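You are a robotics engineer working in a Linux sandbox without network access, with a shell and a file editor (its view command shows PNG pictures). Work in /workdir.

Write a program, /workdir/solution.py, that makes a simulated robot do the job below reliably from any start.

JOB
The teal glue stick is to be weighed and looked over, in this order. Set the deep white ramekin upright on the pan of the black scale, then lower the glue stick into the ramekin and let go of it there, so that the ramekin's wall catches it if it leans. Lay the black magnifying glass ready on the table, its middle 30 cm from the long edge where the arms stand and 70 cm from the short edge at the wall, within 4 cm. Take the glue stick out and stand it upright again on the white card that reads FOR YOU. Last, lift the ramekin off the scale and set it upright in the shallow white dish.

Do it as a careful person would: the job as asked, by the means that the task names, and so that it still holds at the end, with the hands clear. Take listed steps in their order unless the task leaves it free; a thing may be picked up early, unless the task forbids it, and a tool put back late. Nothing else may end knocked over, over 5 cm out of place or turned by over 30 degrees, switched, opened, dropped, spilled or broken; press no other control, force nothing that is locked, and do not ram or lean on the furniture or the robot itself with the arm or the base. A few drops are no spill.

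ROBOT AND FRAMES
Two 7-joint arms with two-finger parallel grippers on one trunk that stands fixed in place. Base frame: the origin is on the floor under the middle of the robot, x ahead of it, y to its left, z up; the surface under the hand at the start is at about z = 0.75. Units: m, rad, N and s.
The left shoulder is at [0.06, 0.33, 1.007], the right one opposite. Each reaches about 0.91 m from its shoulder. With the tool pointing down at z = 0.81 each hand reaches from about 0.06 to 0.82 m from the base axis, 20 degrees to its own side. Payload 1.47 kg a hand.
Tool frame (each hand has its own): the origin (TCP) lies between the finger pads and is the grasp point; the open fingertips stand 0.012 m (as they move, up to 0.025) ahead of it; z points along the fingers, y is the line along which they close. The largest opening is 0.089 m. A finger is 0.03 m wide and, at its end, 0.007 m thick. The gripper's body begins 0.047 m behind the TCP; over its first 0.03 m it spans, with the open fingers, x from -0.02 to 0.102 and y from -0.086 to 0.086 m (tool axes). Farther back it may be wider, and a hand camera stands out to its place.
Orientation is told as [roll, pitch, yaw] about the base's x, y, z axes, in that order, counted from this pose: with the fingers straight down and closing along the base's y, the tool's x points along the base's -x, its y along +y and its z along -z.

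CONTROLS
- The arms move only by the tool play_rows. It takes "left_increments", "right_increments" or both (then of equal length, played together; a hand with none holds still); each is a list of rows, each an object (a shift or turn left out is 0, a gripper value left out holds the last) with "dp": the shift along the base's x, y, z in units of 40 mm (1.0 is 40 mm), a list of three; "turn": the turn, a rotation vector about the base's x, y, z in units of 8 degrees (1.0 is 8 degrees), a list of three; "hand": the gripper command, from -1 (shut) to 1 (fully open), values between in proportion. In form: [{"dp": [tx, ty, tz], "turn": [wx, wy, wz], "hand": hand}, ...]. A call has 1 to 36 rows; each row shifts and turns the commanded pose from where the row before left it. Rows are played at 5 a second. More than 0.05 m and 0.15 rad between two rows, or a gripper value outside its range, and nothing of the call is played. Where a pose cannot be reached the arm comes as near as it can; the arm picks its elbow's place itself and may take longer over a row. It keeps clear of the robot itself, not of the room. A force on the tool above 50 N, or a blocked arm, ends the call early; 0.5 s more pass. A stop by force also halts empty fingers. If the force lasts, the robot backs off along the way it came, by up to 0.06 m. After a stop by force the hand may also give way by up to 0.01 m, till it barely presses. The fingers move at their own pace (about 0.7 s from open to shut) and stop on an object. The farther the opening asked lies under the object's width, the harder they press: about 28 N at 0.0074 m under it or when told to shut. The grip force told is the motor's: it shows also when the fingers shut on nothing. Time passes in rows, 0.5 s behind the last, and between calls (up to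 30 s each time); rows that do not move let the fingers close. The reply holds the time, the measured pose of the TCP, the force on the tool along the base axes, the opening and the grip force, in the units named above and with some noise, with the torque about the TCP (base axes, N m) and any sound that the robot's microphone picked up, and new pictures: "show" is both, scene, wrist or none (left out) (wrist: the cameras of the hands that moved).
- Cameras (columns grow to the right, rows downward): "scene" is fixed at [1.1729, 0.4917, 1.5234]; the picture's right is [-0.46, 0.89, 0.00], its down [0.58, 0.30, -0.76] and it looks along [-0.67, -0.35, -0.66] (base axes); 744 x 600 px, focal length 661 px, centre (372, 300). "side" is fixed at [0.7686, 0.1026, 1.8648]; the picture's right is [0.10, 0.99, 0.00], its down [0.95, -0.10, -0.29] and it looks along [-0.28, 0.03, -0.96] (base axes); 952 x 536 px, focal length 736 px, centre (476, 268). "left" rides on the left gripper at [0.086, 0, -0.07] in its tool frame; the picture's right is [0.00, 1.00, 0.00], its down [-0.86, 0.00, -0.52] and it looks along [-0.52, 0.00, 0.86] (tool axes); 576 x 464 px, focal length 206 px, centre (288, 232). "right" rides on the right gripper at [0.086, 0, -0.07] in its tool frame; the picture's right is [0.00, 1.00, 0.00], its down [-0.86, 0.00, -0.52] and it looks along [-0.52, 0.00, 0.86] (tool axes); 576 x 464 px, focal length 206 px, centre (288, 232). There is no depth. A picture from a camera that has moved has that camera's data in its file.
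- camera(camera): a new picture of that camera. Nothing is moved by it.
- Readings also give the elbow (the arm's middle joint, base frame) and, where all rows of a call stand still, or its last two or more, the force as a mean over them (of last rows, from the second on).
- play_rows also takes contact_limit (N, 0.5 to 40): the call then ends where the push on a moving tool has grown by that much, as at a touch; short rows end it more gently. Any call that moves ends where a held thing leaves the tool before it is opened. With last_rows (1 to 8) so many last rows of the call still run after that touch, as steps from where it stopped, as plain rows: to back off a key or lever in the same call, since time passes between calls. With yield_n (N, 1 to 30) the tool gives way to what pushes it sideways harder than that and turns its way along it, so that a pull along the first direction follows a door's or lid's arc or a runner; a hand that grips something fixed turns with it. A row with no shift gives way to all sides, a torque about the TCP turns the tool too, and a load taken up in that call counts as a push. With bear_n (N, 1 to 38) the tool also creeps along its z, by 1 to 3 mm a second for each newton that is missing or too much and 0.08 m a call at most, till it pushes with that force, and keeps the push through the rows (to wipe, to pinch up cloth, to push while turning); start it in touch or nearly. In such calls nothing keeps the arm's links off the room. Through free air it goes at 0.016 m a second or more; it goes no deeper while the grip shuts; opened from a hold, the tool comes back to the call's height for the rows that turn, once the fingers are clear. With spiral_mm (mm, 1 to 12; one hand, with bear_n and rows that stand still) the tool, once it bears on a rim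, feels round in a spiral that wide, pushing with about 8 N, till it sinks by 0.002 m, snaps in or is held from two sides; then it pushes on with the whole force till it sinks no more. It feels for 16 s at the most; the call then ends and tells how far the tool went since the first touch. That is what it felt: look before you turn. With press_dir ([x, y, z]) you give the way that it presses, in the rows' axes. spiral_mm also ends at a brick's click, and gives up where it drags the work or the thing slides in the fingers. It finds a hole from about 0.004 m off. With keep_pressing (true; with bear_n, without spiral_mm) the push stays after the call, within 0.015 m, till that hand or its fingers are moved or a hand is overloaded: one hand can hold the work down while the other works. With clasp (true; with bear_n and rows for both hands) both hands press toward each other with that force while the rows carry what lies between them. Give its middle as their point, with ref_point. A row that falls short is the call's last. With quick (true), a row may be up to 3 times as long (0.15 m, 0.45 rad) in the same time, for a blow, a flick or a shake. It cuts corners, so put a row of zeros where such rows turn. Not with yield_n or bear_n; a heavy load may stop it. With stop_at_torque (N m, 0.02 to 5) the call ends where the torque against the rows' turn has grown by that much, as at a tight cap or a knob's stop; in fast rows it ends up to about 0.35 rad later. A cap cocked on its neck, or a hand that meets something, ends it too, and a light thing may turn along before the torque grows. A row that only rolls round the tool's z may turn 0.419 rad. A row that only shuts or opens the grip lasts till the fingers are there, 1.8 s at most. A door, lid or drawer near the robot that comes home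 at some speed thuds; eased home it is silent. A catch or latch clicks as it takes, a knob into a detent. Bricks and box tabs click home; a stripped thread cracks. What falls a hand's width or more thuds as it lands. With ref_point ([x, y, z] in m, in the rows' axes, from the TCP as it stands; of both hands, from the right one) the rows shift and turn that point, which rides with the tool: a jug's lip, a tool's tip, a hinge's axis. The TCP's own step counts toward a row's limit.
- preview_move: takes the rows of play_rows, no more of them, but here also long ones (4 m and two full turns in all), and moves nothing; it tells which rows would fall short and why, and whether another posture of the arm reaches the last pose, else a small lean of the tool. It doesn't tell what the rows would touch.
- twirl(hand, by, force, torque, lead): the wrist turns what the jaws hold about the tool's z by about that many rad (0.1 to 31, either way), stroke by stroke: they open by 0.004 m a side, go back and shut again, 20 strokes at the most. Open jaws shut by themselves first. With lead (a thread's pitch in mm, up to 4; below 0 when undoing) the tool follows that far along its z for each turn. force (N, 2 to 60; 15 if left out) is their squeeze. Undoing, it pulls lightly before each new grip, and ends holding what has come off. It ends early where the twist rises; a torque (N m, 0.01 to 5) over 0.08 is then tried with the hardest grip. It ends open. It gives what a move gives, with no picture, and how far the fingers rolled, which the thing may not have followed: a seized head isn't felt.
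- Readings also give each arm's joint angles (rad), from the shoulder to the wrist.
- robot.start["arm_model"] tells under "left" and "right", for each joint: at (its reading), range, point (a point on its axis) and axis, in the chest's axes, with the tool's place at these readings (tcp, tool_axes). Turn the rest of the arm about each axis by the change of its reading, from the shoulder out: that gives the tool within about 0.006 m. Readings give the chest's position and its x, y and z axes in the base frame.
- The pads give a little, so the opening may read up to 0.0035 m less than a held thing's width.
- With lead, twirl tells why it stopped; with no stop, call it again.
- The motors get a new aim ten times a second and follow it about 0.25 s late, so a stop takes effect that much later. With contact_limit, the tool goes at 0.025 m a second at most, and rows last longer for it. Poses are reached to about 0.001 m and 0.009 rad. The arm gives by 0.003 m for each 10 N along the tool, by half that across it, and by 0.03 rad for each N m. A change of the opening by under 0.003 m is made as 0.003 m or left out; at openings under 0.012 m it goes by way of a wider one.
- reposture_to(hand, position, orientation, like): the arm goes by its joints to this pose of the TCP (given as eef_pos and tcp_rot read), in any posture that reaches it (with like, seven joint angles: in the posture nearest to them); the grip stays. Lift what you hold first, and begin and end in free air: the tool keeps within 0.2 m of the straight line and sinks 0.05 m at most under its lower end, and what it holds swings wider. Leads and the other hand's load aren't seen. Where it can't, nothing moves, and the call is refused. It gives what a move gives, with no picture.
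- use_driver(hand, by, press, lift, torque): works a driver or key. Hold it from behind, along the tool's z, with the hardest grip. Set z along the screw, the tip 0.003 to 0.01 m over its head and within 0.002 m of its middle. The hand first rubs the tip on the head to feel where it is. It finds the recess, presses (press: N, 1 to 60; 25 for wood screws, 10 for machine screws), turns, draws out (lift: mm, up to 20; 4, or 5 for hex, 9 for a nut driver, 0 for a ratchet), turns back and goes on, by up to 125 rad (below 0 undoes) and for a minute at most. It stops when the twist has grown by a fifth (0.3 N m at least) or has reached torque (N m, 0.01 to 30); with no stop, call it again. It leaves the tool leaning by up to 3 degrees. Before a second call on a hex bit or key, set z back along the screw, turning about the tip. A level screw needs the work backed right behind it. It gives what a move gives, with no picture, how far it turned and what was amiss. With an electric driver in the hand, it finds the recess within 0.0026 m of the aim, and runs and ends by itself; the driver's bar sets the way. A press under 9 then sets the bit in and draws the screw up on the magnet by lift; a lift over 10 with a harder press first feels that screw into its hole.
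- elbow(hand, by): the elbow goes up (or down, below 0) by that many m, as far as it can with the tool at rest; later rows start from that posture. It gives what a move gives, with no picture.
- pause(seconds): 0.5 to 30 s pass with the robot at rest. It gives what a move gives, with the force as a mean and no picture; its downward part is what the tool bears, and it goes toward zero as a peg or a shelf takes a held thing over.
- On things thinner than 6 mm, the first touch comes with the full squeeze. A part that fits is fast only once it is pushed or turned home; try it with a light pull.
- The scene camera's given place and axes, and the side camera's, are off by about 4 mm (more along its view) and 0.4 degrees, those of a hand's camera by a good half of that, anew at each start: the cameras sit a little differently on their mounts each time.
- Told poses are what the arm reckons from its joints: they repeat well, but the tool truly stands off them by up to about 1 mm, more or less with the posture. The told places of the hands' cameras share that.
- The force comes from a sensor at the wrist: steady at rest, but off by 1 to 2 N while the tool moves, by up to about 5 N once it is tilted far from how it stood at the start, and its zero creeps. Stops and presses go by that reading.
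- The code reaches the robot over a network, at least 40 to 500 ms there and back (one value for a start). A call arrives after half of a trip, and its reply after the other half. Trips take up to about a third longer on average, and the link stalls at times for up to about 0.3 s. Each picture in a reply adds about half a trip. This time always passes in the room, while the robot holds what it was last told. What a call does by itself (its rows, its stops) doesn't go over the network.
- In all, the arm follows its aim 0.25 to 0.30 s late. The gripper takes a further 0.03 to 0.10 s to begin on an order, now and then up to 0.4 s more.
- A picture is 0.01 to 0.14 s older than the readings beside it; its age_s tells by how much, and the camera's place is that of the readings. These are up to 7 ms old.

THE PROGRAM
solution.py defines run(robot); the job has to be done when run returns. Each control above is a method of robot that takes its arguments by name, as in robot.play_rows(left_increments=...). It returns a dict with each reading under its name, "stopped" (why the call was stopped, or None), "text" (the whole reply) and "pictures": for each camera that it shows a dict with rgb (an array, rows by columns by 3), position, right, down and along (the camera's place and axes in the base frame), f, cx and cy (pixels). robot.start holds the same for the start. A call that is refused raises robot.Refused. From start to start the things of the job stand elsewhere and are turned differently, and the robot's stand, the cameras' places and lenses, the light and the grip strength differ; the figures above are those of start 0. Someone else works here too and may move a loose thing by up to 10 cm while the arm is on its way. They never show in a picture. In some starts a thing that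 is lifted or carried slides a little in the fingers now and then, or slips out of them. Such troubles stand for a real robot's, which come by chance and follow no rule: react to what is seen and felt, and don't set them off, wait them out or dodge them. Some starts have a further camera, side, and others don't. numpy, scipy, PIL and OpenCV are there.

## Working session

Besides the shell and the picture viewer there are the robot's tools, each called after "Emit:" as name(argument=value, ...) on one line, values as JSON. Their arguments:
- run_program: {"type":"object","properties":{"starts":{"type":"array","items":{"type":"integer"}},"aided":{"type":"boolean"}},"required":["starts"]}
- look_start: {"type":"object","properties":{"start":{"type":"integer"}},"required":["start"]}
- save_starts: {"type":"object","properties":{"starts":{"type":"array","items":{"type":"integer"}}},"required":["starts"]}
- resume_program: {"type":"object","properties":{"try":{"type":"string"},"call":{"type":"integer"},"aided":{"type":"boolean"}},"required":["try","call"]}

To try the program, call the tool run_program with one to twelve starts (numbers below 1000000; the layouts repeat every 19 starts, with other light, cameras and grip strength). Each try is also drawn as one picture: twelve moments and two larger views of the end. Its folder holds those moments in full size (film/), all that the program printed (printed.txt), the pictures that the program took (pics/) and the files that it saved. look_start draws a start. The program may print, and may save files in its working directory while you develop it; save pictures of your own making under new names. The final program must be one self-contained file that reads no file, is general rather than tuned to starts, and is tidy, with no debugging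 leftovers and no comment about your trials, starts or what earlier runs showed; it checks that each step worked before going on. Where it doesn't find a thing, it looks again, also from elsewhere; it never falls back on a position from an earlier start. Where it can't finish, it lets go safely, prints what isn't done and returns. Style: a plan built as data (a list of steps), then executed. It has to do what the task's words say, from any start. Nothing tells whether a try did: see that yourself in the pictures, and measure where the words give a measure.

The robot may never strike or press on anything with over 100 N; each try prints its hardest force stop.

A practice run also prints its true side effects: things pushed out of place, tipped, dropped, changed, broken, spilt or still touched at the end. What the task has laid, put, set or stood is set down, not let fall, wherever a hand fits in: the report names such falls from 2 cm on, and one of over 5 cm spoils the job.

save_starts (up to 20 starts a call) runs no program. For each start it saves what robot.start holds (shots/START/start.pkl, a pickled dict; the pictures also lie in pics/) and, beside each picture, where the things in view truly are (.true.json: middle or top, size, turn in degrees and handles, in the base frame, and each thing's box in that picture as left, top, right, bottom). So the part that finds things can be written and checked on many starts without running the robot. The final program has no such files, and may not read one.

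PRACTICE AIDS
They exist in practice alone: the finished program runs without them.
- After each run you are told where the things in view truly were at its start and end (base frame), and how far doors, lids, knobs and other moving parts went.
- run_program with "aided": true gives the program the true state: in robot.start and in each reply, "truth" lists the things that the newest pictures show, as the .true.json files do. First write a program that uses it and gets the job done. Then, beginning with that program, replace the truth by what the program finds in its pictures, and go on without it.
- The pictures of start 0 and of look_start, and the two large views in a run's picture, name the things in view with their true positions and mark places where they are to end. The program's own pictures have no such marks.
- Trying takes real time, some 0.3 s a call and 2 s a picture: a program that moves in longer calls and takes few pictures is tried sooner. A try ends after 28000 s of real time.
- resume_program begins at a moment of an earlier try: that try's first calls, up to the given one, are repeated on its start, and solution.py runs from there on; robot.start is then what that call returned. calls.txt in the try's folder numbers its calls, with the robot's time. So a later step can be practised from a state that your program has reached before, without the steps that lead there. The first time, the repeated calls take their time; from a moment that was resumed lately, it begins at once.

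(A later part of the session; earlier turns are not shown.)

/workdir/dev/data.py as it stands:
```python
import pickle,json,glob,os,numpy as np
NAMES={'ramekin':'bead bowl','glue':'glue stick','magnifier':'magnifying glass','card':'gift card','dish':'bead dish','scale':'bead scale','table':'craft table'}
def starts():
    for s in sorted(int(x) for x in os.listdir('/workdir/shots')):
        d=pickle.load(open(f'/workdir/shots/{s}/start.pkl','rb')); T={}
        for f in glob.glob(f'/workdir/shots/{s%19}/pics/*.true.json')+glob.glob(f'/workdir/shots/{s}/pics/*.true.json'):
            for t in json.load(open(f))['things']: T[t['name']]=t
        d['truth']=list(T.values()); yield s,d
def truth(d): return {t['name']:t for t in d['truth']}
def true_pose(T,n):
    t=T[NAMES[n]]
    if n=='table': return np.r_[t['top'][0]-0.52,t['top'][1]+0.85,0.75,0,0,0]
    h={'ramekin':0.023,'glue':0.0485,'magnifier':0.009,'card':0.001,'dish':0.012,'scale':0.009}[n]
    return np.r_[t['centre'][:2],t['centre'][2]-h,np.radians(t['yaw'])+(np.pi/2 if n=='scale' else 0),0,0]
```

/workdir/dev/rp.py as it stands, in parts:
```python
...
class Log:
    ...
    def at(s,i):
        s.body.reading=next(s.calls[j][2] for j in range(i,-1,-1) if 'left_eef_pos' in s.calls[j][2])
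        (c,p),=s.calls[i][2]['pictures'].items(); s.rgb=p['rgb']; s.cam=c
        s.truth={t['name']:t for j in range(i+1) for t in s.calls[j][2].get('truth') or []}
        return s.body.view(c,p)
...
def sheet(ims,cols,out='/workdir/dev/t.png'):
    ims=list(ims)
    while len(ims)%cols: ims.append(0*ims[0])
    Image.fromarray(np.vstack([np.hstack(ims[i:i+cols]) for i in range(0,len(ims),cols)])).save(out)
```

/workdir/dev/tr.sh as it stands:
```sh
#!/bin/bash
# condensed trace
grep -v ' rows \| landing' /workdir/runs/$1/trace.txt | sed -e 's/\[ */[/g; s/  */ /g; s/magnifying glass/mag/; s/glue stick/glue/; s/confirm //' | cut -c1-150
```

View /workdir/runs/010_start4/film.png

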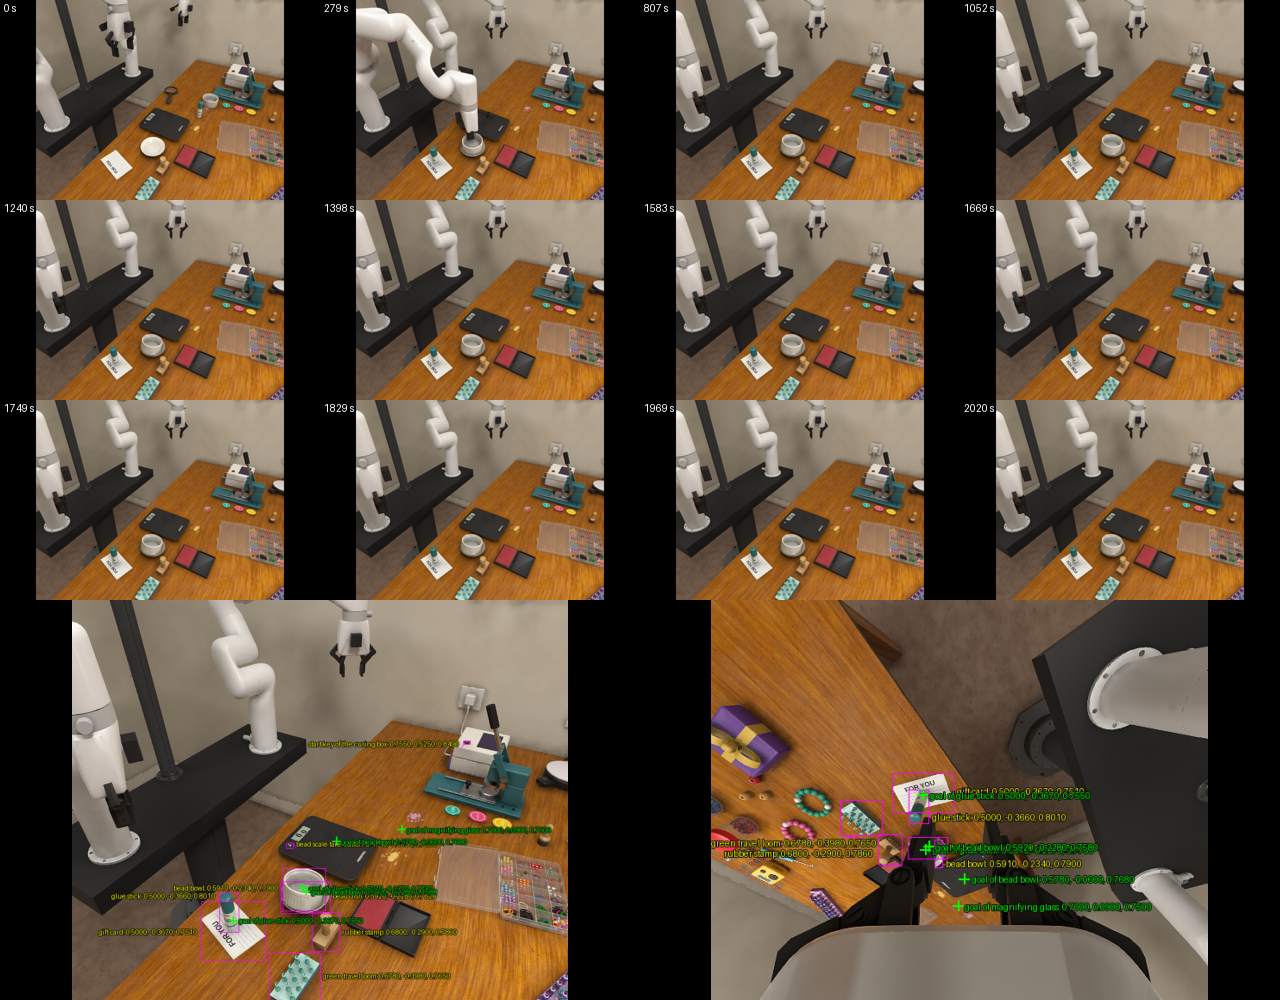

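```bash
cd /workdir; dev/tr.sh 010_start4 | sed -n 1,56p | cut -c1-140; cat dev/o1.py
```

```text
[17|8] SEARCH table corner () True [0.4 -0.146 0.75 ] q0.73 s1.00 d3.3 err [0. -936. 0.] yaw -0.004 1.2s
[17|8] SEARCH scale () True [0.555 -0.063 0.75 ] q0.54 s1.00 d3.7 err [-5. -3. 0.] lean 0/0 5.4s
[17|8] SEARCH card () True [0.5 -0.367 0.75 ] q0.92 s1.00 d3.1 err [-0. -0. 0.] lean 0/0 5.6s
[17|8] SEARCH dish () True [0.594 -0.227 0.75 ] q0.91 s1.00 d3.8 err [1. -0. 0.] lean 0/0 1.1s
[17|8] SEARCH ramekin () True [0.71 0.207 0.75 ] q0.74 s1.00 d14.7 err [5. -23. 0.] lean 0/0 1.1s
[17|8] SEARCH mag () True [0.461 0.19 0.75 ] q0.67 s1.00 d3.6 err [1. 1. 0.] lean 0/0 10.6s
[17|8] SEARCH glue () True [0.689 0.091 0.75 ] q0.70 s1.00 d5.6 err [-1. -1. 0.] lean 0/0 0.6s
[17|9] GRASP set the ramekin on the pan of the scale False ('left', array([0.671, 0.207, 0.793, 1.769, -0.06 , 0. ])) 0.4s
[51|13] ramekin True [0.705 0.231 0.75 ] q0.88 s0.95 d1.4 err [0. 1. 0.] lean 0/0
[51|13] >> The ramekin is not where it was last seen.
[51|14] GRASP set the ramekin on the pan of the scale False ('left', array([0.666, 0.231, 0.793, 1.733, -0.06 , 0. ])) 0.4s
[56|18] ramekin True [0.705 0.231 0.75 ] q0.82 s0.93 d1.5 err [-0. 1. 0.] lean 0/0
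[58|21] ramekin True [0.705 0.231 0.75 ] q0.77 s0.93 d1.3 err [0. 1. 0.] lean 0/0
[62|24] ramekin True [0.705 0.23 0.75 ] q0.75 s0.75 d1.0 err [-0. 0. 0.] lean 0/0
[71|30] scale True [0.56 -0.059 0.75 ] q0.87 s0.65 d1.3 err [0. 1. 0.] lean 0/0
[71|30] in hand ramekin [-40. -0. 42.] err [-0. 1. 0.] lean 0/0
[76|35] scale True [0.56 -0.06 0.75] q0.86 s0.68 d1.1 err [0. 0. 0.] lean 0/0
[76|35] in hand ramekin [-40. -0. 41.] err [-0. 1. 1.] lean 0/1
[80|39] ramekin True [0.579 -0.06 0.768] q0.81 s0.93 d1.5 err [1. 0. 0.] lean 0/0
[80|39] scale True [0.56 -0.06 0.75] q0.82 s0.88 d1.6 err [-0. 0. 0.] lean 0/0
[80|39] >> Done: set the ramekin on the pan of the scale
[80|40] GRASP lower the glue into the ramekin False ('left', array([0.689, 0.091, 0.828, 1.672, 0. , 0. ])) 0.4s
[86|45] glue True [0.69 0.093 0.75 ] q0.69 s1.00 d1.7 err [0. 1. 0.] lean 0/0
[88|48] glue True [0.69 0.093 0.75 ] q0.77 s1.00 d1.5 err [0. 1. 0.] lean 0/0
[93|51] glue True [0.69 0.093 0.75 ] q0.73 s1.00 d1.2 err [-0. 1. 0.] lean 0/0
[101|57] ramekin True [0.579 -0.059 0.768] q0.81 s0.83 d1.6 err [1. 1. 0.] lean 0/0
[101|57] in hand glue [0. 0. 78.] err [0. 0. -0.] lean 0/0
[107|62] ramekin True [0.579 -0.06 0.768] q0.83 s0.68 d1.2 err [1. 0. 0.] lean 0/0
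[107|62] in hand glue [1. -0. 76.] err [4. 9. 3.] lean 17/0
[111|66] glue False [0.579 -0.059 0.776] q0.00 s0.00 dinf err [0. 1. 1.] lean 0/0
[113|71] SEARCH glue (0.15,) True [0.58 -0.059 0.776] q0.59 s1.00 d1.7 err [1. 1. 1.] lean 0/0 0.8s
[113|71] ramekin True [0.579 -0.059 0.768] q0.79 s0.87 d1.7 err [1. 1. 0.] lean 0/0
[113|71] >> Done: lower the glue into the ramekin
[118|73] GRASP lay the mag ready False ('right', array([0.472, 0.157, 0.782, 1.043, 0. , -0.5 ])) 0.1s
[130|78] mag True [0.46 0.189 0.75 ] q0.72 s1.00 d1.5 err [0. -0. 0.] lean 0/0
[132|81] mag True [0.46 0.189 0.75 ] q0.72 s1.00 d1.3 err [0. -0. 0.] lean 0/0
[136|84] mag True [0.46 0.188 0.75 ] q0.67 s0.95 d1.0 err [0. -1. 0.] lean 0/0
[154|92] FORCED DROP
[159|95] >> The mag slipped out of the fingers.
[160|100] SEARCH mag (0.15,) True [0.501 -0.569 0.75 ] q0.61 s0.65 d2.7 err [-1. 0. 0.] lean 0/0 0.2s
[160|101] GRASP lay the mag ready False ('right', array([0.467, -0.571, 0.782, 0.606, 0. , -0.5 ])) 0.0s
[165|105] mag True [0.501 -0.569 0.75 ] q0.73 s1.00 d1.5 err [-1. 0. 0.] lean 0/0
[168|108] mag True [0.501 -0.569 0.75 ] q0.73 s1.00 d1.3 err [-1. -0. 0.] lean 0/0
[172|111] mag True [0.501 -0.569 0.75 ] q0.73 s0.95 d1.0 err [-1. -0. 0.] lean 0/0
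[181|117] in hand mag [-35. 1. 37.] err [-1. -0. -5.] lean 1/0
[186|122] in hand mag [-35. 2. 37.] err [-2. -2. -5.] lean 0/1
[190|126] mag True [0.697 -0.846 0.75 ] q0.68 s1.00 d1.5 err [-2. 0. 0.] lean 0/0
[190|126] >> Done: lay the mag ready
[190|127] GRASP stand the glue on the card False ('right', array([0.58 , -0.059, 0.854, 0.043, 0. , 0. ])) 0.9s
[199|132] glue True [0.579 -0.061 0.776] q0.62 s1.00 d1.7 err [0. -1. 1.] lean 0/0
[202|135] glue True [0.58 -0.06 0.776] q0.63 s1.00 d1.5 err [1. -0. 1.] lean 0/0
[206|138] glue True [0.58 -0.06 0.776] q0.67 s1.00 d1.2 err [1. 0. 1.] lean 0/0
[220|145] FORCED DROP
[225|148] >> The glue slipped out of the fingers.
[226|153] SEARCH glue (0.15,) True [0.497 -0.25 0.75 ] q0.74 s1.00 d2.4 err [-0. -1. 0.] lean 0/0 0.1s
[226|154] GRASP stand the glue on the card False ('right', array([0.497, -0.25 , 0.828, 0.082, 0. , 0. ])) 0.5s
import sys,time; sys.path.insert(0,'/workdir/dev')
import prog as P; from prog import *
import data
np.set_printoptions(precision=2,suppress=True,linewidth=200)
TN={'table corner':'table','scale':'scale','card':'card','dish':'dish','ramekin':'ramekin','magnifying glass':'magnifier','glue stick':'glue'}
class Fake:
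    def __init__(s,d): s.start=d
def tpose(T,n):
    v=data.true_pose(T,TN[n]); return pose(v[:3],v[3]*UP)
if __name__=='__main__':
  for s,d in data.starts():
    if s not in [int(a) for a in sys.argv[2:]]: continue
    b=Body(Fake(d)); sc=Scene(); T=data.truth(d)
    views=[b.view(c,p) for c,p in d['pictures'].items() if c!=sys.argv[1]]
    out=[]
    for n in NAMES:
        t=time.time(); ok=sc.search(n,views); t=time.time()-t
        out.append(f"{n[:4]} {norm(place(sc[n])-place(tpose(T,n)))*1000:.0f}mm q{sc.known[n].quality:.2f} l{lean(sc[n]):.1f} {t:.1f}s" if ok else f'{n[:4]} NONE')
    print(s,' | '.join(out),flush=True)
```

```bash
cd /workdir; grep -n '^\[2[67][0-9]\|^\[2[89][0-9]|2\|^\[30[0-9]|2' runs/010_start4/trace.txt | cut -c1-190 | head -60; cat > dev/v1.py <<'EOF'
from rp import *
L=Log('010_start4'); ims=[]
for i in (196,201,211,216,224,233):
    v=L.at(i); ims.append(L.rgb); print(i,L.cam,L.truth['bead bowl'],L.truth['bead dish'])
sheet(ims,3)
EOF
cd dev; python v1.py
```

```text
157:[260|185]  rows right 3 [ 0.545 -0.041  0.861] w 0.0336 F [-0.1, -0.4, 1.1] q [0.8, 0.4, -0.3, 1.8, 0.1, 0.9, -0.5] 
158:[262|187] confirm ramekin True [ 0.578 -0.06   0.768] q0.74 s0.93 d1.4 err [-0. -0.  0.] lean 0/0
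159:[265|188]  rows right 13 [ 0.544 -0.041  0.811] w 0.0336 F [-0.2, -0.2, 0.8] q [0.8, 0.5, -0.2, 1.9, 0.1, 0.8, -0.5] 
160:[266|190] confirm ramekin True [ 0.578 -0.06   0.768] q0.70 s0.78 d1.1 err [ 0. -0.  0.] lean 0/0
161:[267|191]  rows right 1 [ 0.544 -0.041  0.812] w 0.0077 F [0.0, -0.6, 0.7] q [0.8, 0.5, -0.2, 1.9, 0.1, 0.8, -0.5] 
162:[267|192] landing set the ramekin in the dish False [ 0.566 -0.2    0.81   0.532 -0.057 -0.007] 0.0s
163:[269|193]  rows right 4 [ 0.545 -0.041  0.847] w 0.0077 F [0.1, 0.1, -1.2] q [0.8, 0.4, -0.2, 1.8, 0.1, 0.8, -0.5] 
164:[272|194]  rows right 10 [ 0.566 -0.2    0.852] w 0.0077 F [0.0, -0.3, -1.5] q [0.6, 0.3, -0.4, 2.0, 0.1, 0.8, -0.6] 
165:[273|196] confirm dish True [ 0.593 -0.228  0.75 ] q0.91 s0.47 d1.4 err [-0. -1.  0.] lean 0/0
166:[273|196] in hand ramekin [-39.  -1.  44.] err [-2.  1.  0.] lean 0/0
167:[273|197] landing set the ramekin in the dish False [ 0.565 -0.201  0.81   0.533 -0.057 -0.007] 0.0s
168:[274|198]  rows right 1 [ 0.566 -0.201  0.853] w 0.0077 F [0.1, 0.2, -1.1] q [0.6, 0.3, -0.4, 2.0, 0.1, 0.8, -0.6] 
169:[277|199]  rows right 14 [ 0.563 -0.201  0.811] w 0.0077 F [-0.1, 0.0, -1.3] q [0.6, 0.4, -0.4, 2.1, 0.1, 0.7, -0.6] stopped in row 13 (right hand): the force on 
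170:[278|201] confirm dish False [ 0.593 -0.228  0.75 ] q0.91 s0.47 d1.4 err [-0.  0.  0.] lean 0/0
171:[279|206] SEARCH dish (0.15,) True [ 0.593 -0.228  0.75 ] q0.91 s0.47 d1.4 err [-0.  0.  0.] lean 0/0 0.2s
172:[279|206] in hand ramekin [-34.  -8.  42.] err [ 3. 12.  4.] lean 9/0
173:[279|206] >> The ramekin did not come down on its spot.
174:[279|207] landing set the ramekin in the dish False [ 0.563 -0.21   0.808  0.553 -0.036  0.153] 0.0s
175:[282|208]  rows right 5 [ 0.564 -0.201  0.856] w 0.0077 F [0.3, -0.1, -0.9] q [0.6, 0.3, -0.4, 2.0, 0.1, 0.8, -0.6] 
176:[283|209]  rows right 3 [ 0.563 -0.209  0.851] w 0.0077 F [0.2, -0.2, -1.3] q [0.6, 0.4, -0.4, 1.9, 0.0, 1.0, -0.6] 
177:[284|211] confirm dish True [ 0.592 -0.229  0.75 ] q0.92 s0.53 d1.3 err [-1. -1.  0.] lean 0/0
178:[284|211] in hand ramekin [-31.  -8.  37.] err [ 0. 13.  6.] lean 6/9
179:[284|212] landing set the ramekin in the dish False [ 0.564 -0.213  0.803  0.556 -0.057  0.05 ] 0.0s
180:[286|213]  rows right 4 [ 0.564 -0.214  0.851] w 0.0077 F [0.0, -0.2, -0.8] q [0.6, 0.3, -0.4, 2.0, 0.1, 0.8, -0.6] 
181:[288|214]  rows right 15 [ 0.564 -0.212  0.814] w 0.0077 F [-0.1, 0.0, 0.4] q [0.6, 0.4, -0.4, 2.0, 0.1, 0.8, -0.6] stopped in row 12 (right hand): the force on 
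182:[289|216] confirm dish False [ 0.592 -0.229  0.75 ] q0.92 s0.53 d1.3 err [-1.  0. -3.] lean 0/7
183:[291|221] SEARCH dish (0.15,) True [ 0.592 -0.229  0.75 ] q0.92 s0.53 d1.3 err [-1.  0. -3.] lean 0/7 0.3s
184:[291|221] in hand ramekin [-27. -11.  34.] err [-2. 18. 10.] lean 0/3
185:[293|222]  rows right 6 [ 0.564 -0.212  0.814] w 0.0077 F [-0.1, 0.1, 0.3] q [0.6, 0.4, -0.3, 2.0, 0.1, 0.8, -0.6] stopped in row 2 (right hand): the force on t
186:[294|224] confirm dish False [ 0.592 -0.229  0.75 ] q0.92 s0.53 d1.3 err [-1.  0. -3.] lean 0/7
187:[295|229] SEARCH dish (0.15,) True [ 0.592 -0.229  0.75 ] q0.92 s0.53 d1.3 err [-1.  1. -3.] lean 0/7 0.3s
188:[295|229] in hand ramekin [-24. -13.  32.] err [-2. 21. 12.] lean 0/3
189:[297|230]  rows right 1 [ 0.565 -0.212  0.814] w 0.0344 F [-0.2, 0.0, 0.8] q [0.6, 0.4, -0.4, 2.0, 0.1, 0.8, -0.6] 
190:[299|231]  rows right 6 [ 0.565 -0.212  0.893] w 0.0344 F [-0.1, 0.0, 0.9] q [0.6, 0.3, -0.4, 2.0, 0.0, 1.0, -0.6] 
191:[300|233] confirm ramekin True [ 0.59  -0.236  0.766] q0.77 s0.95 d1.5 err [-1. -2. -1.] lean 0/14
192:[300|233] confirm dish True [ 0.592 -0.229  0.75 ] q0.86 s0.53 d1.6 err [ 0. -1.  0.] lean 0/0
193:[300|233] >> Done: set the ramekin in the dish
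194:[301|234]  rows right 1 [ 0.564 -0.212  0.903] w 0.0344 F [0.2, 0.0, 0.8] q [0.6, 0.2, -0.4, 1.9, 0.0, 1.0, -0.6] 
195:[307|235]  rows right 27 [ 0.36 -0.42  1.05] w 0.0344 F [-0.2, 0.0, 0.6] q [0.1, -0.6, -0.3, 2.3, -0.2, 1.4, 2.0] 
196:[308|240] SEARCH magnifying glass (0.15,) False [ 0.697 -0.846  0.75 ] q0.68 s1.00 d1.5 err [-2.  0.  0.] lean 0/0 0.1s
197:[308|240] SEARCH magnifying glass () False [ 0.697 -0.846  0.75 ] q0.68 s1.00 d1.5 err [-2.  0.  0.] lean 0/0 5.6s
196 right {'name': 'bead bowl', 'centre': [0.595, -0.228, 0.832], 'size': [0.09, 0.088, 0.046], 'yaw': -24.0, 'tilt': 0, 'foot_top_z': [0.809, 0.855]} {'name': 'bead dish', 'centre': [0.593, -0.227, 0.762], 'size': [0.11, 0.11, 0.024], 'yaw': 178.0, 'tilt': 0, 'foot_top_z': [0.75, 0.774]}
201 right {'name': 'bead bowl', 'centre': [0.593, -0.228, 0.79], 'size': [0.09, 0.088, 0.046], 'yaw': -24.0, 'tilt': 0, 'foot_top_z': [0.767, 0.813]} {'name': 'bead dish', 'centre': [0.593, -0.228, 0.762], 'size': [0.11, 0.11, 0.024], 'yaw': 178.0, 'tilt': 0, 'foot_top_z': [0.75, 0.774]}
211 right {'name': 'bead bowl', 'centre': [0.589, -0.239, 0.83], 'size': [0.09, 0.088, 0.046], 'yaw': -25.0, 'tilt': 9, 'foot_top_z': [0.797, 0.862]} {'name': 'bead dish', 'centre': [0.593, -0.228, 0.762], 'size': [0.11, 0.11, 0.024], 'yaw': 178.0, 'tilt': 0, 'foot_top_z': [0.75, 0.774]}
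216 right {'name': 'bead bowl', 'centre': [0.593, -0.241, 0.793], 'size': [0.09, 0.088, 0.046], 'yaw': -25.0, 'tilt': 3, 'foot_top_z': [0.767, 0.819]} {'name': 'bead dish', 'centre': [0.593, -0.229, 0.765], 'size': [0.11, 0.11, 0.024], 'yaw': 178.0, 'tilt': 7, 'foot_top_z': [0.745, 0.786]}
224 right {'name': 'bead bowl', 'centre': [0.593, -0.241, 0.793], 'size': [0.09, 0.088, 0.046], 'yaw': -25.0, 'tilt': 3, 'foot_top_z': [0.767, 0.819]} {'name': 'bead dish', 'centre': [0.593, -0.229, 0.765], 'size': [0.11, 0.11, 0.024], 'yaw': 178.0, 'tilt': 7, 'foot_top_z': [0.745, 0.785]}
233 right {'name': 'bead bowl', 'centre': [0.591, -0.234, 0.79], 'size': [0.09, 0.088, 0.046], 'yaw': -22.0, 'tilt': 14, 'foot_top_z': [0.755, 0.825]} {'name': 'bead dish', 'centre': [0.592, -0.228, 0.762], 'size': [0.11, 0.11, 0.024], 'yaw': 179.0, 'tilt': 0, 'foot_top_z': [0.75, 0.774]}
```

View /workdir/dev/t.png

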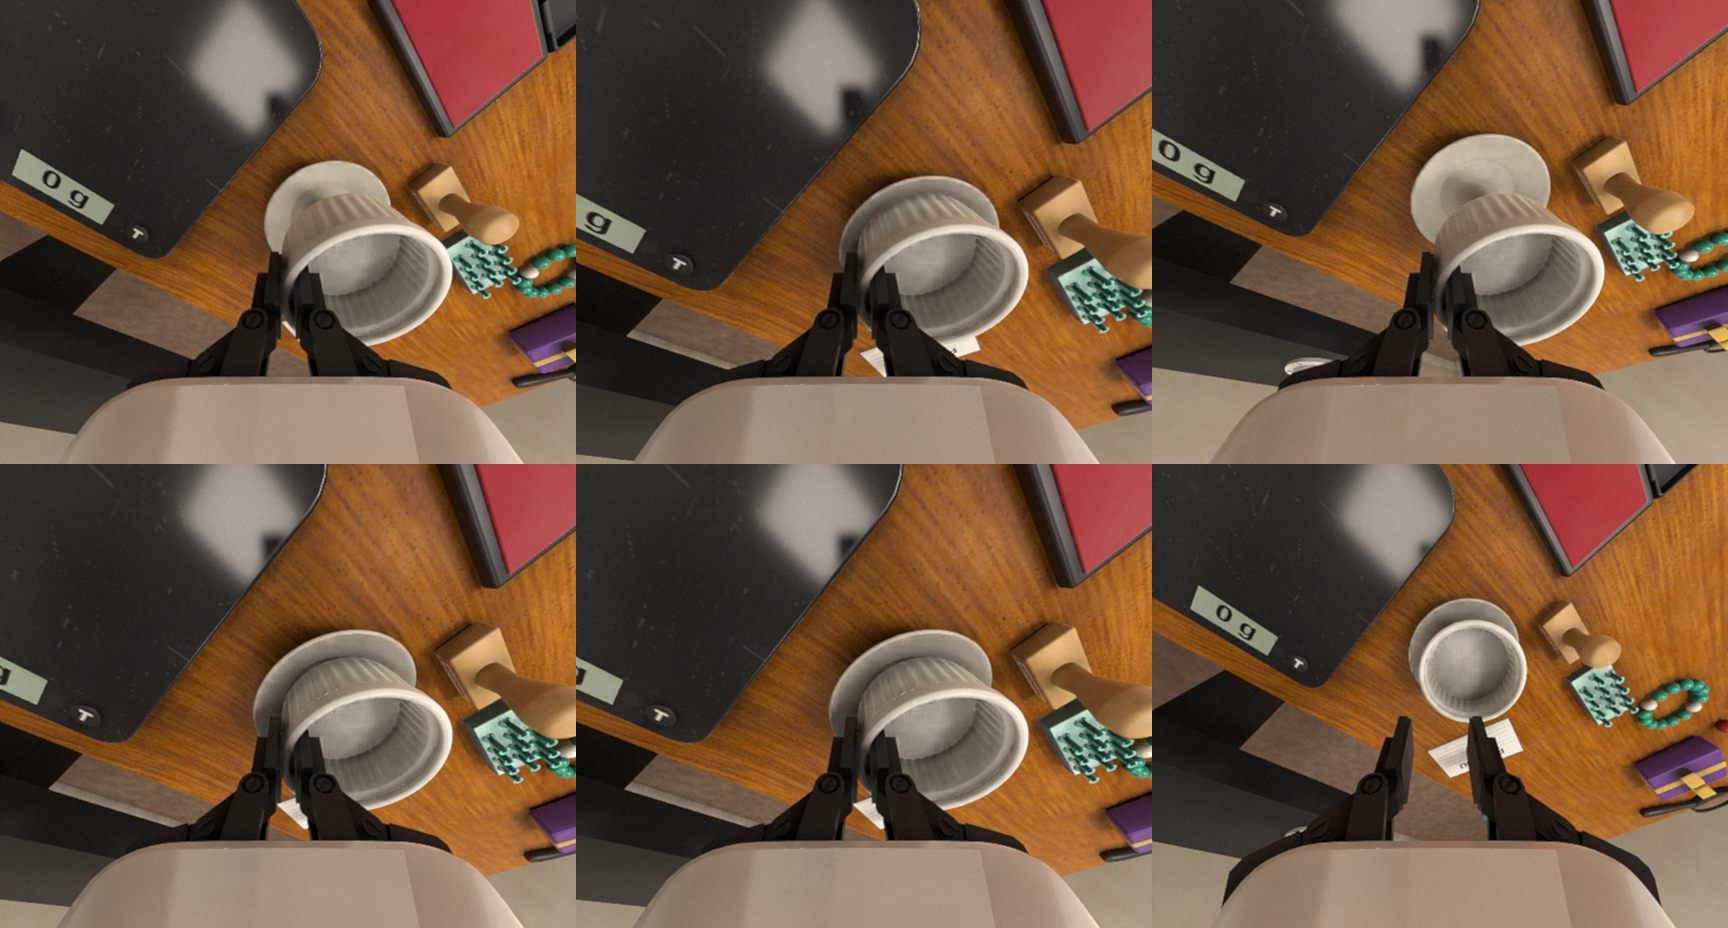

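```bash
cd /workdir; grep -A75 'FORCED' runs/010_start6/trace.txt | sed -e 's/\[ */[/g; s/  */ /g' | cut -c1-175 | grep -v landing
```

```text
[188|111] FORCED DROP
[194|114] rows right 6 [0.52 -0.136 1.048] w 0.0 F [-0.3, 0.0, 0.0] q [0.3, 0.1, 0.1, 1.7, -0.0, 1.3, 1.8] 
[194|114] >> The glue stick slipped out of the fingers.
[195|119] SEARCH glue stick (0.15,) True [0.523 -0.131 0.781] q0.83 s1.00 d2.5 err [-1. -3. 8.] lean 90/103 0.8s
[195|120] GRASP stand the glue stick on the card False ('right', array([0.499, -0.205, 0.803, 0.983, 0. , -0.771])) 0.4s
[204|121] rows right 29 [0.499 -0.204 0.882] w 0.0 F [-0.2, 0.4, 0.1] q [1.6, -0.6, -1.5, 2.5, 0.4, 0.4, -1.6] 
[206|122] rows right 1 [0.499 -0.204 0.882] w 0.0551 F [-0.3, 0.3, 0.1] q [1.6, -0.6, -1.5, 2.5, 0.4, 0.4, -1.6] 
[207|124] confirm glue stick True [0.527 -0.129 0.781] q0.79 s1.00 d1.6 err [0. -1. 8.] lean 90/103
[209|125] rows right 3 [0.499 -0.202 0.853] w 0.0551 F [-0.2, -0.1, 0.2] q [1.7, -0.6, -1.7, 2.6, 0.4, 0.3, -1.6] 
[210|127] confirm glue stick True [0.525 -0.128 0.781] q0.80 s1.00 d1.4 err [0. 0. 8.] lean 90/103
[214|128] rows right 13 [0.499 -0.202 0.803] w 0.0551 F [0.0, 0.1, 0.0] q [1.9, -0.7, -1.9, 2.5, 0.4, 0.2, -1.7] 
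[215|130] confirm glue stick True [0.525 -0.129 0.781] q0.77 s1.00 d1.0 err [-1. -1. 8.] lean 90/103
[216|131] rows right 1 [0.502 -0.203 0.808] w 0.0003 F [1.7, 1.0, 4.9] q [1.9, -0.7, -1.8, 2.5, 0.4, 0.2, -1.7] 
[218|132] rows right 1 [0.501 -0.203 0.807] w 0.0551 F [-0.2, 0.1, 0.2] q [1.9, -0.7, -1.8, 2.5, 0.4, 0.2, -1.7] 
[220|133] rows right 6 [0.498 -0.202 0.881] w 0.0551 F [-0.3, 0.5, -0.1] q [1.6, -0.6, -1.5, 2.5, 0.4, 0.4, -1.6] 
[220|133] >> The fingers did not close on the glue stick as they should.
[220|134] GRASP stand the glue stick on the card False ('right', array([0.498, -0.202, 0.803, 0.935, 0. , -0.771])) 0.4s
[222|135] rows right 1 [0.499 -0.202 0.884] w 0.0551 F [-0.4, 0.1, 0.0] q [1.6, -0.6, -1.5, 2.5, 0.4, 0.4, -1.6] 
[223|136] rows right 1 [0.499 -0.202 0.883] w 0.0551 F [-0.3, 0.0, 0.0] q [1.6, -0.6, -1.5, 2.5, 0.4, 0.4, -1.6] 
[224|138] confirm glue stick False [0.525 -0.129 0.781] q0.77 s1.00 d1.0 err [-28. 10. 10.] lean 90/101
[225|143] SEARCH glue stick (0.15,) True [0.564 -0.144 0.781] q0.78 s1.00 d1.6 err [1. 1. 10.] lean 90/101 0.2s
[225|143] >> The glue stick is not where it was last seen.
[225|144] GRASP stand the glue stick on the card False ('right', array([0.52 , -0.208, 0.805, 0.716, 0. , -0.771])) 0.3s
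[229|145] rows right 3 [0.52 -0.208 0.884] w 0.0551 F [0.1, 0.1, 0.2] q [1.6, -0.5, -1.5, 2.6, 0.5, 0.1, -1.4] 
[230|146] rows right 1 [0.52 -0.208 0.884] w 0.0551 F [-0.1, 0.3, 0.0] q [1.6, -0.5, -1.5, 2.6, 0.5, 0.1, -1.4] 
[231|148] confirm glue stick True [0.564 -0.144 0.781] q0.79 s1.00 d1.6 err [2. -0. 10.] lean 90/101
[233|149] rows right 3 [0.522 -0.211 0.855] w 0.0551 F [-0.2, 0.8, 0.7] q [1.8, -0.6, -1.7, 2.6, 0.5, 0.1, -1.5] 
[234|151] confirm glue stick True [0.562 -0.145 0.781] q0.77 s1.00 d1.4 err [1. -1. 10.] lean 90/101
[238|152] rows right 13 [0.522 -0.211 0.804] w 0.0551 F [-0.1, 0.3, 0.3] q [1.9, -0.8, -1.9, 2.6, 0.4, -0.0, -1.6] 
[239|154] confirm glue stick True [0.562 -0.146 0.781] q0.79 s1.00 d1.0 err [0. -2. 10.] lean 90/101
[241|155] rows right 1 [0.522 -0.211 0.804] w 0.0 F [-0.3, 0.2, 0.1] q [1.9, -0.8, -1.9, 2.6, 0.4, -0.0, -1.6] 
[242|156] rows right 1 [0.522 -0.211 0.804] w 0.0551 F [-0.2, 0.1, 0.1] q [1.9, -0.8, -1.9, 2.6, 0.4, -0.0, -1.6] 
[244|157] rows right 6 [0.522 -0.21 0.884] w 0.0551 F [-0.6, 0.0, 0.6] q [1.6, -0.6, -1.5, 2.6, 0.5, 0.2, -1.5] 
[244|157] >> The fingers did not close on the glue stick as they should.
[244|158] GRASP stand the glue stick on the card False ('right', array([0.521, -0.212, 0.805, 0.758, 0. , -0.771])) 0.3s
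[246|159] rows right 1 [0.521 -0.212 0.885] w 0.0551 F [-0.7, 0.5, 0.0] q [1.6, -0.6, -1.5, 2.6, 0.5, 0.2, -1.5] 
[247|160] rows right 1 [0.521 -0.212 0.885] w 0.0551 F [-0.2, 0.2, 0.2] q [1.6, -0.6, -1.5, 2.6, 0.5, 0.2, -1.5] 
[248|162] confirm glue stick True [0.577 -0.156 0.762] q0.91 s1.00 d1.7 err [2. 1. -0.] lean 89/90
[248|162] >> The glue stick is not where it was last seen.
[248|162] >> Stopping (there is no safe way to move the glue stick). Not done: stand the glue stick on the card; set the ramekin in the dish
[250|163] rows right 1 [0.52 -0.212 0.901] w 0.0551 F [-0.5, 0.2, 0.0] q [1.5, -0.5, -1.4, 2.6, 0.5, 0.2, -1.5] 
[257|164] rows right 30 [0.361 -0.42 1.05 ] w 0.0551 F [-0.5, -0.2, -0.3] q [-0.8, -0.6, 0.4, 2.3, 0.2, 1.4, 1.6] 
```

```bash
cd /workdir; for r in 010_start2 010_start7; do echo == $r; dev/tr.sh $r | grep -A32 'FORCED' | cut -c1-130; done; echo; dev/tr.sh 010_start3 | grep -B6 -A8 'shifted' | cut -c1-130
```

```text
== 010_start2
[106|53] FORCED DROP
[111|56] >> The glue slipped out of the fingers.
[112|61] SEARCH glue (0.15,) True [0.625 0.179 0.762] q0.90 s1.00 d2.3 err [1. 1. -1.] lean 90/90 0.5s
[112|62] GRASP lower the glue into the ramekin False ('left', array([0.551, 0.203, 0.781, -0.063, 0. , -0.771])) 0.2s
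[121|66] glue True [0.626 0.175 0.762] q0.93 s1.00 d1.5 err [2. -3. -1.] lean 90/90
[124|69] glue True [0.626 0.175 0.762] q0.94 s1.00 d1.3 err [2. -3. -1.] lean 90/90
[129|72] glue True [0.626 0.175 0.762] q0.93 s1.00 d1.0 err [2. -3. -1.] lean 90/90
[130|74] preview left hand would fall short: row 5, 6 (row 5: joint 1 at its end (1 is at the shoulder); short by 0.024 m and 0.22
[130|75] preview left hand would fall short: row 3, 4, 5 (row 3: joint 1, 6 at its end (1 is at the shoulder); short by 0.044 m an
[130|76] preview left hand would fall short: row 4, 5 (row 4: joint 1 at its end (1 is at the shoulder); short by 0.029 m and 0.26
[130|77] preview left hand would fall short: row 3, 4, 5, 6 (row 3: joint 1, 6 at its end (1 is at the shoulder); short by 0.017 m
[138|82] >> The glue slipped out of the fingers.
[139|87] SEARCH glue (0.15,) True [0.625 0.173 0.762] q0.93 s0.33 d1.8 err [2. -2. -1.] lean 90/90 0.5s
[139|88] preview left hand would fall short: row 7, 8 (row 7: joint 1 at its end (1 is at the shoulder); short by 0.046 m and 0.48
[139|89] preview left hand would fall short: row 5, 6, 7, 8 (row 5: joint 7 at its end (1 is at the shoulder); short by 0.041 m an
[139|90] preview left hand would fall short: row 7, 8, 9 (row 7: joint 1 at its end (1 is at the shoulder); short by 0.015 m and 0
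[148|93] GRASP lower the glue into the ramekin False ('right', array([0.55 , 0.197, 0.781, -1.133, 0. , -0.771])) 0.3s
[156|97] glue True [0.625 0.173 0.762] q0.93 s1.00 d1.6 err [2. -1. -1.] lean 90/90
[159|100] glue True [0.625 0.173 0.762] q0.93 s1.00 d1.4 err [2. -1. -1.] lean 90/90
[163|103] glue True [0.625 0.173 0.762] q0.93 s1.00 d1.0 err [2. -1. -1.] lean 90/90
[174|109] ramekin True [0.578 -0.008 0.768] q0.86 s1.00 d1.4 err [-1. 1. 0.] lean 0/0
[174|109] in hand glue [-21. -0. 77.] err [-1. 2. -1.] lean 0/0
[181|114] ramekin True [0.579 -0.009 0.768] q0.71 s0.68 d1.1 err [0. 0. 0.] lean 0/0
[181|114] in hand glue [-18. -0. 77.] err [-0. -1. -2.] lean 0/0
[186|118] glue True [0.58 -0.011 0.776] q0.78 s1.00 d1.4 err [-0. -1. 1.] lean 0/0
[186|118] ramekin True [0.579 -0.008 0.768] q0.87 s0.85 d1.4 err [-0. 1. 0.] lean 0/0
[186|118] >> Done: lower the glue into the ramekin
[191|121] GRASP lay the mag ready False ('left', array([0.593, 0.444, 0.778, -1.83 , 0. , 0. ])) 0.1s
[201|125] mag True [0.593 0.406 0.75 ] q0.74 s1.00 d1.3 err [1. 1. 0.] lean 0/0
[204|128] mag True [0.593 0.407 0.75 ] q0.73 s0.95 d1.1 err [1. 2. 0.] lean 0/0
[209|131] mag True [0.593 0.406 0.75 ] q0.66 s0.82 d0.8 err [1. 1. 0.] lean 0/0
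[218|137] in hand mag [-32. -1. 44.] err [-2. 1. -9.] lean 0/9
[224|142] in hand mag [-37. -1. 24.] err [1. 1. 3.] lean 4/2
== 010_start7
[226|136] FORCED DROP
[232|139] >> The ramekin slipped out of the fingers.
[233|144] SEARCH ramekin (0.15,) True [0.556 -0.136 0.766] q0.60 s1.00 d2.2 err [0. -1. 3.] lean 0/21 0.4s
[233|145] GRASP set the ramekin in the dish False ('right', array([0.519, -0.146, 0.809, -1.69 , 0.06 , 0. ])) 0.6s
[238|149] ramekin False [0.556 -0.136 0.766] q0.60 s1.00 d2.2 err [0. -1. 3.] lean 0/21
[240|154] SEARCH ramekin (0.15,) True [0.568 -0.176 0.766] q0.65 s0.33 d5.8 err [12. -41. 3.] lean 0/21 0.4s
[240|154] >> The ramekin is not where it was last seen.
[240|155] GRASP set the ramekin in the dish False ('right', array([0.53 , -0.186, 0.809, -1.606, 0.06 , 0. ])) 0.6s
[245|159] ramekin False [0.568 -0.176 0.766] q0.65 s0.33 d5.8 err [12. -41. 3.] lean 0/21
[246|164] SEARCH ramekin (0.15,) False [0.568 -0.176 0.766] q0.65 s0.33 d5.8 err [12. -41. 3.] lean 0/21 0.5s
[246|164] SEARCH ramekin () False [0.568 -0.176 0.766] q0.65 s0.33 d5.8 err [12. -41. 3.] lean 0/21 0.5s
[263|175] SEARCH ramekin () True [0.569 -0.177 0.766] q0.72 s0.33 d5.8 err [13. -42. 3.] lean 0/21 0.6s
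[263|175] >> The ramekin had to be looked for from elsewhere.
[263|176] GRASP set the ramekin in the dish False ('right', array([0.531, -0.187, 0.809, -1.603, 0.06 , 0. ])) 0.6s
[272|180] ramekin False [0.569 -0.177 0.766] q0.72 s0.33 d5.8 err [13. -42. 3.] lean 0/21
[273|185] SEARCH ramekin (0.15,) False [0.569 -0.177 0.766] q0.72 s0.33 d5.8 err [13. -42. 3.] lean 0/21 0.4s
[273|185] SEARCH ramekin () False [0.569 -0.177 0.766] q0.72 s0.33 d5.8 err [13. -42. 3.] lean 0/21 0.4s
[290|196] SEARCH ramekin () True [0.554 -0.133 0.75 ] q0.62 s1.00 d14.6 err [-2. 2. -13.] lean 0/21 0.6s
[290|196] >> The ramekin had to be looked for from elsewhere.
[290|197] GRASP set the ramekin in the dish False ('right', array([0.52 , -0.152, 0.801, -1.416, 0.06 , 0. ])) 0.8s
[298|201] ramekin False [0.554 -0.133 0.75 ] q0.62 s1.00 d14.6 err [-2. 2. -13.] lean 0/21
[299|206] SEARCH ramekin (0.15,) True [0.56 -0.139 0.763] q0.76 s0.95 d1.5 err [0. 3. -1.] lean 19/21 0.5s
[299|206] >> The ramekin is not where it was last seen.
[299|207] GRASP set the ramekin in the dish False ('right', array([0.519, -0.147, 0.803, -1.407, 0.079, -0.081])) 0.7s
[304|211] ramekin True [0.56 -0.139 0.763] q0.78 s0.93 d1.5 err [0. 2. -1.] lean 19/21
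[307|214] ramekin True [0.56 -0.138 0.763] q0.73 s0.93 d1.3 err [0. 3. -1.] lean 19/21
[311|217] ramekin True [0.56 -0.138 0.763] q0.70 s0.82 d1.0 err [-0. 3. -1.] lean 19/21
[318|223] dish True [0.591 -0.188 0.75 ] q0.93 s0.55 d1.3 err [0. 2. 0.] lean 0/0
[318|223] in hand ramekin [-33. -24. 43.] err [0. 2. -0.] lean 0/2
[323|228] dish True [0.591 -0.187 0.75 ] q0.87 s0.28 d1.1 err [0. 3. 0.] lean 0/0
[323|228] in hand ramekin [-35. -21. 42.] err [1. -1. 1.] lean 0/2
[328|232] ramekin True [0.591 -0.188 0.766] q0.75 s1.00 d1.4 err [-0. 3. 0.] lean 0/2
[328|232] dish True [0.591 -0.187 0.75 ] q0.89 s0.53 d1.5 err [-0. 3. 0.] lean 0/0

[158|101] >> Done: lower the glue into the ramekin
[158|102] GRASP lay the mag ready False ('left', array([0.498, 0.383, 0.778, 1.752, 0. , 0. ])) 0.0s
[170|107] mag True [0.487 0.415 0.75 ] q0.74 s1.00 d1.3 err [0. -1. 0.] lean 0/0
[173|110] mag True [0.487 0.415 0.75 ] q0.72 s0.95 d1.1 err [0. -1. 0.] lean 0/0
[178|113] mag True [0.487 0.415 0.75 ] q0.63 s0.82 d0.7 err [0. -1. 0.] lean 0/0
[190|119] in hand mag [-24. 1. 63.] err [-7. 3. -19.] lean 0/19
[190|120] >> The table corner or the mag has shifted.
[194|125] in hand mag [-21. 1. 69.] err [-10. 4. -23.] lean 0/23
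[202|130] in hand mag [-28. 0. 49.] err [-5. 2. -12.] lean 0/12
[204|133] in hand mag [-28. 1. 50.] err [-5. 2. -12.] lean 0/12
[208|137] mag True [0.709 0.185 0.75 ] q0.77 s1.00 d1.5 err [-0. -0. 0.] lean 0/0
[208|137] >> Done: lay the mag ready
[216|140] GRASP stand the glue on the card False ('right', array([0.575, 0.037, 0.854, -1.665, 0. , 0. ])) 0.7s
[222|144] glue True [0.576 0.038 0.776] q0.62 s1.00 d1.7 err [0. -0. 1.] lean 0/0
[225|147] glue True [0.577 0.038 0.776] q0.64 s1.00 d1.5 err [1. -0. 1.] lean 0/0
```

```bash
cd /workdir; grep '^\[1[23][0-9]|' runs/010_start2/trace.txt | sed -e 's/\[ */[/g; s/  */ /g' | cut -c1-200; grep '^\[1[89][0-9]|\|^\[20[0-9]|' runs/010_start3/trace.txt | grep rows | sed -e 's/\[ */[/g; s/  */ /g' | cut -c1-200; cat > dev/v1.py <<'EOF'
from rp import *
ims=[]
L=Log('010_start2')
for i in (72,87,103):
    v=L.at(i) if len(L.calls[i][2].get('pictures',{}))==1 else None; ims.append(cv2.resize(L.rgb,(576,464)))
L=Log('010_start3')
for i in (113,119,130):
    v=L.at(i); ims.append(L.rgb); print(L.truth['magnifying glass'])
for i in range(112,120):
    r=L.calls[i][2]
    if 'left_ft_torque' in r: print(i,L.calls[i][0],r['left_wrist_force'],r['left_ft_torque'],r['left_tcp_rot'],r['left_gripper_width'])
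sheet(ims,3)
EOF
cd dev; python v1.py
```

```text
[120|64] rows left 1 [0.55 0.203 0.861] w 0.0551 F [-1.1, 0.1, -0.2] q [2.6, -0.3, -2.2, 2.6, 0.3, -0.5, -0.4] 
[121|66] confirm glue stick True [0.626 0.175 0.762] q0.93 s1.00 d1.5 err [2. -3. -1.] lean 90/90
[123|67] rows left 3 [0.553 0.2 0.831] w 0.0551 F [-0.8, -0.2, -0.5] q [2.7, -0.4, -2.3, 2.6, 0.3, -0.6, -0.5] 
[124|69] confirm glue stick True [0.626 0.175 0.762] q0.94 s1.00 d1.3 err [2. -3. -1.] lean 90/90
[128|70] rows left 13 [0.551 0.2 0.78 ] w 0.0551 F [-1.0, 0.0, -0.1] q [2.7, -0.6, -2.4, 2.6, 0.3, -0.7, -0.6] 
[129|72] confirm glue stick True [0.626 0.175 0.762] q0.93 s1.00 d1.0 err [2. -3. -1.] lean 90/90
[130|73] rows left 1 [0.551 0.2 0.78 ] w 0.0244 F [-1.0, 0.0, 0.1] q [2.7, -0.6, -2.4, 2.6, 0.3, -0.7, -0.6] 
[130|74] preview left hand would fall short: row 5, 6 (row 5: joint 1 at its end (1 is at the shoulder); short by 0.024 m and 0.227 rad; another posture of the arm reaches the last pose)
[130|75] preview left hand would fall short: row 3, 4, 5 (row 3: joint 1, 6 at its end (1 is at the shoulder); short by 0.044 m and 0.384 rad; another posture of the arm reaches the last pose)
[130|76] preview left hand would fall short: row 4, 5 (row 4: joint 1 at its end (1 is at the shoulder); short by 0.029 m and 0.262 rad; another posture of the arm reaches the last pose)
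[130|77] preview left hand would fall short: row 3, 4, 5, 6 (row 3: joint 1, 6 at its end (1 is at the shoulder); short by 0.017 m and 0.175 rad; another posture of the arm reaches the last pose)
[130|78] landing lower the glue stick into the ramekin False [0.564 -0.019 0.855 -2.023 -0.007 0.799] 0.0s
[132|79] rows left 4 [0.551 0.2 0.815] w 0.0 F [-0.8, -0.1, -0.3] q [2.7, -0.5, -2.4, 2.6, 0.3, -0.6, -0.5] stopped in row 4 (left hand): the held thing 
[138|82] rows left 6 [0.55 0.2 0.895] w 0.0 F [-1.2, -0.1, -0.4] q [2.3, -0.1, -2.0, 2.7, 0.2, -0.3, -0.2] 
[138|82] >> The glue stick slipped out of the fingers.
[139|87] SEARCH glue stick (0.15,) True [0.625 0.173 0.762] q0.93 s0.33 d1.8 err [2. -2. -1.] lean 90/90 0.5s
[139|88] preview left hand would fall short: row 7, 8 (row 7: joint 1 at its end (1 is at the shoulder); short by 0.046 m and 0.489 rad; another posture of the arm reaches the last pose)
[139|89] preview left hand would fall short: row 5, 6, 7, 8 (row 5: joint 7 at its end (1 is at the shoulder); short by 0.041 m and 0.419 rad; another posture of the arm reaches the last pose)
[139|90] preview left hand would fall short: row 7, 8, 9 (row 7: joint 1 at its end (1 is at the shoulder); short by 0.015 m and 0.175 rad; another posture of the arm reaches the last pose)
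[181|116] rows left 4 [0.498 0.381 0.813] w 0.0235 F [0.4, 0.2, -1.0] q [1.0, 0.4, -1.2, 2.3, 0.6, 0.8, 1.3] 
[189|117] rows left 34 [0.671 0.208 0.863] w 0.0235 F [0.1, 0.2, -1.0] q [0.6, 0.7, -0.5, 1.5, 0.3, 1.1, -0.5] 
[192|122] rows left 2 [0.67 0.209 0.883] w 0.0235 F [0.2, 0.2, -1.4] q [0.6, 0.6, -0.5, 1.5, 0.3, 1.1, -0.5] 
[193|123] rows left 2 [0.68 0.202 0.898] w 0.0235 F [0.9, 0.1, -1.2] q [0.5, 0.7, -0.5, 1.4, 0.3, 1.2, -0.5] 
[195|127] rows left 1 [0.683 0.201 0.897] w 0.0235 F [0.0, 0.0, -1.0] q [0.5, 0.7, -0.5, 1.3, 0.3, 1.2, -0.5] 
[200|128] rows left 23 [0.683 0.202 0.808] w 0.0235 F [0.1, 0.3, -0.2] q [0.5, 0.8, -0.4, 1.4, 0.4, 1.0, -0.5] 
[203|131] rows left 1 [0.684 0.201 0.808] w 0.0235 F [0.2, 0.3, -0.2] q [0.5, 0.8, -0.4, 1.4, 0.4, 1.0, -0.5] 
[205|134] rows left 1 [0.684 0.201 0.808] w 0.0496 F [0.3, 0.1, 0.2] q [0.5, 0.8, -0.4, 1.4, 0.4, 1.0, -0.5] 
[207|135] rows left 6 [0.683 0.201 0.887] w 0.0496 F [0.1, 0.3, 0.2] q [0.5, 0.7, -0.5, 1.4, 0.3, 1.2, -0.5] 
{'name': 'magnifying glass', 'centre': [0.487, 0.416, 0.759], 'size': [0.19, 0.083, 0.018], 'yaw': 108.0, 'tilt': 0, 'foot_top_z': [0.75, 0.768], 'handles': [[0.502, 0.371, 0.759]]}
{'name': 'magnifying glass', 'centre': [0.699, 0.193, 0.828], 'size': [0.19, 0.083, 0.018], 'yaw': -29.0, 'tilt': 19, 'foot_top_z': [0.787, 0.868], 'handles': [[0.66, 0.215, 0.843]]}
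{'name': 'magnifying glass', 'centre': [0.713, 0.185, 0.779], 'size': [0.19, 0.083, 0.018], 'yaw': -30.0, 'tilt': 12, 'foot_top_z': [0.75, 0.808], 'handles': [[0.672, 0.209, 0.789]]}
112 pause [0.2, 0.1, 0.2] [-0.01, 0.05, -0.01] [-0.002, -0.002, -1.269] 0.0496
114 play_rows [0.3, 0.0, 0.3] [-0.04, 0.05, -0.01] [-0.002, -0.004, -1.269] 0.0235
116 play_rows [0.4, 0.2, -1.0] [-0.1, 0.05, -0.01] [0.0, -0.004, -1.269] 0.0235
117 play_rows [0.1, 0.2, -1.0] [-0.02, 0.08, -0.02] [-0.007, 0.002, 2.623] 0.0235
118 pause [0.0, 0.3, -1.0] [-0.02, 0.07, -0.02] [-0.007, 0.002, 2.625] 0.0235
```

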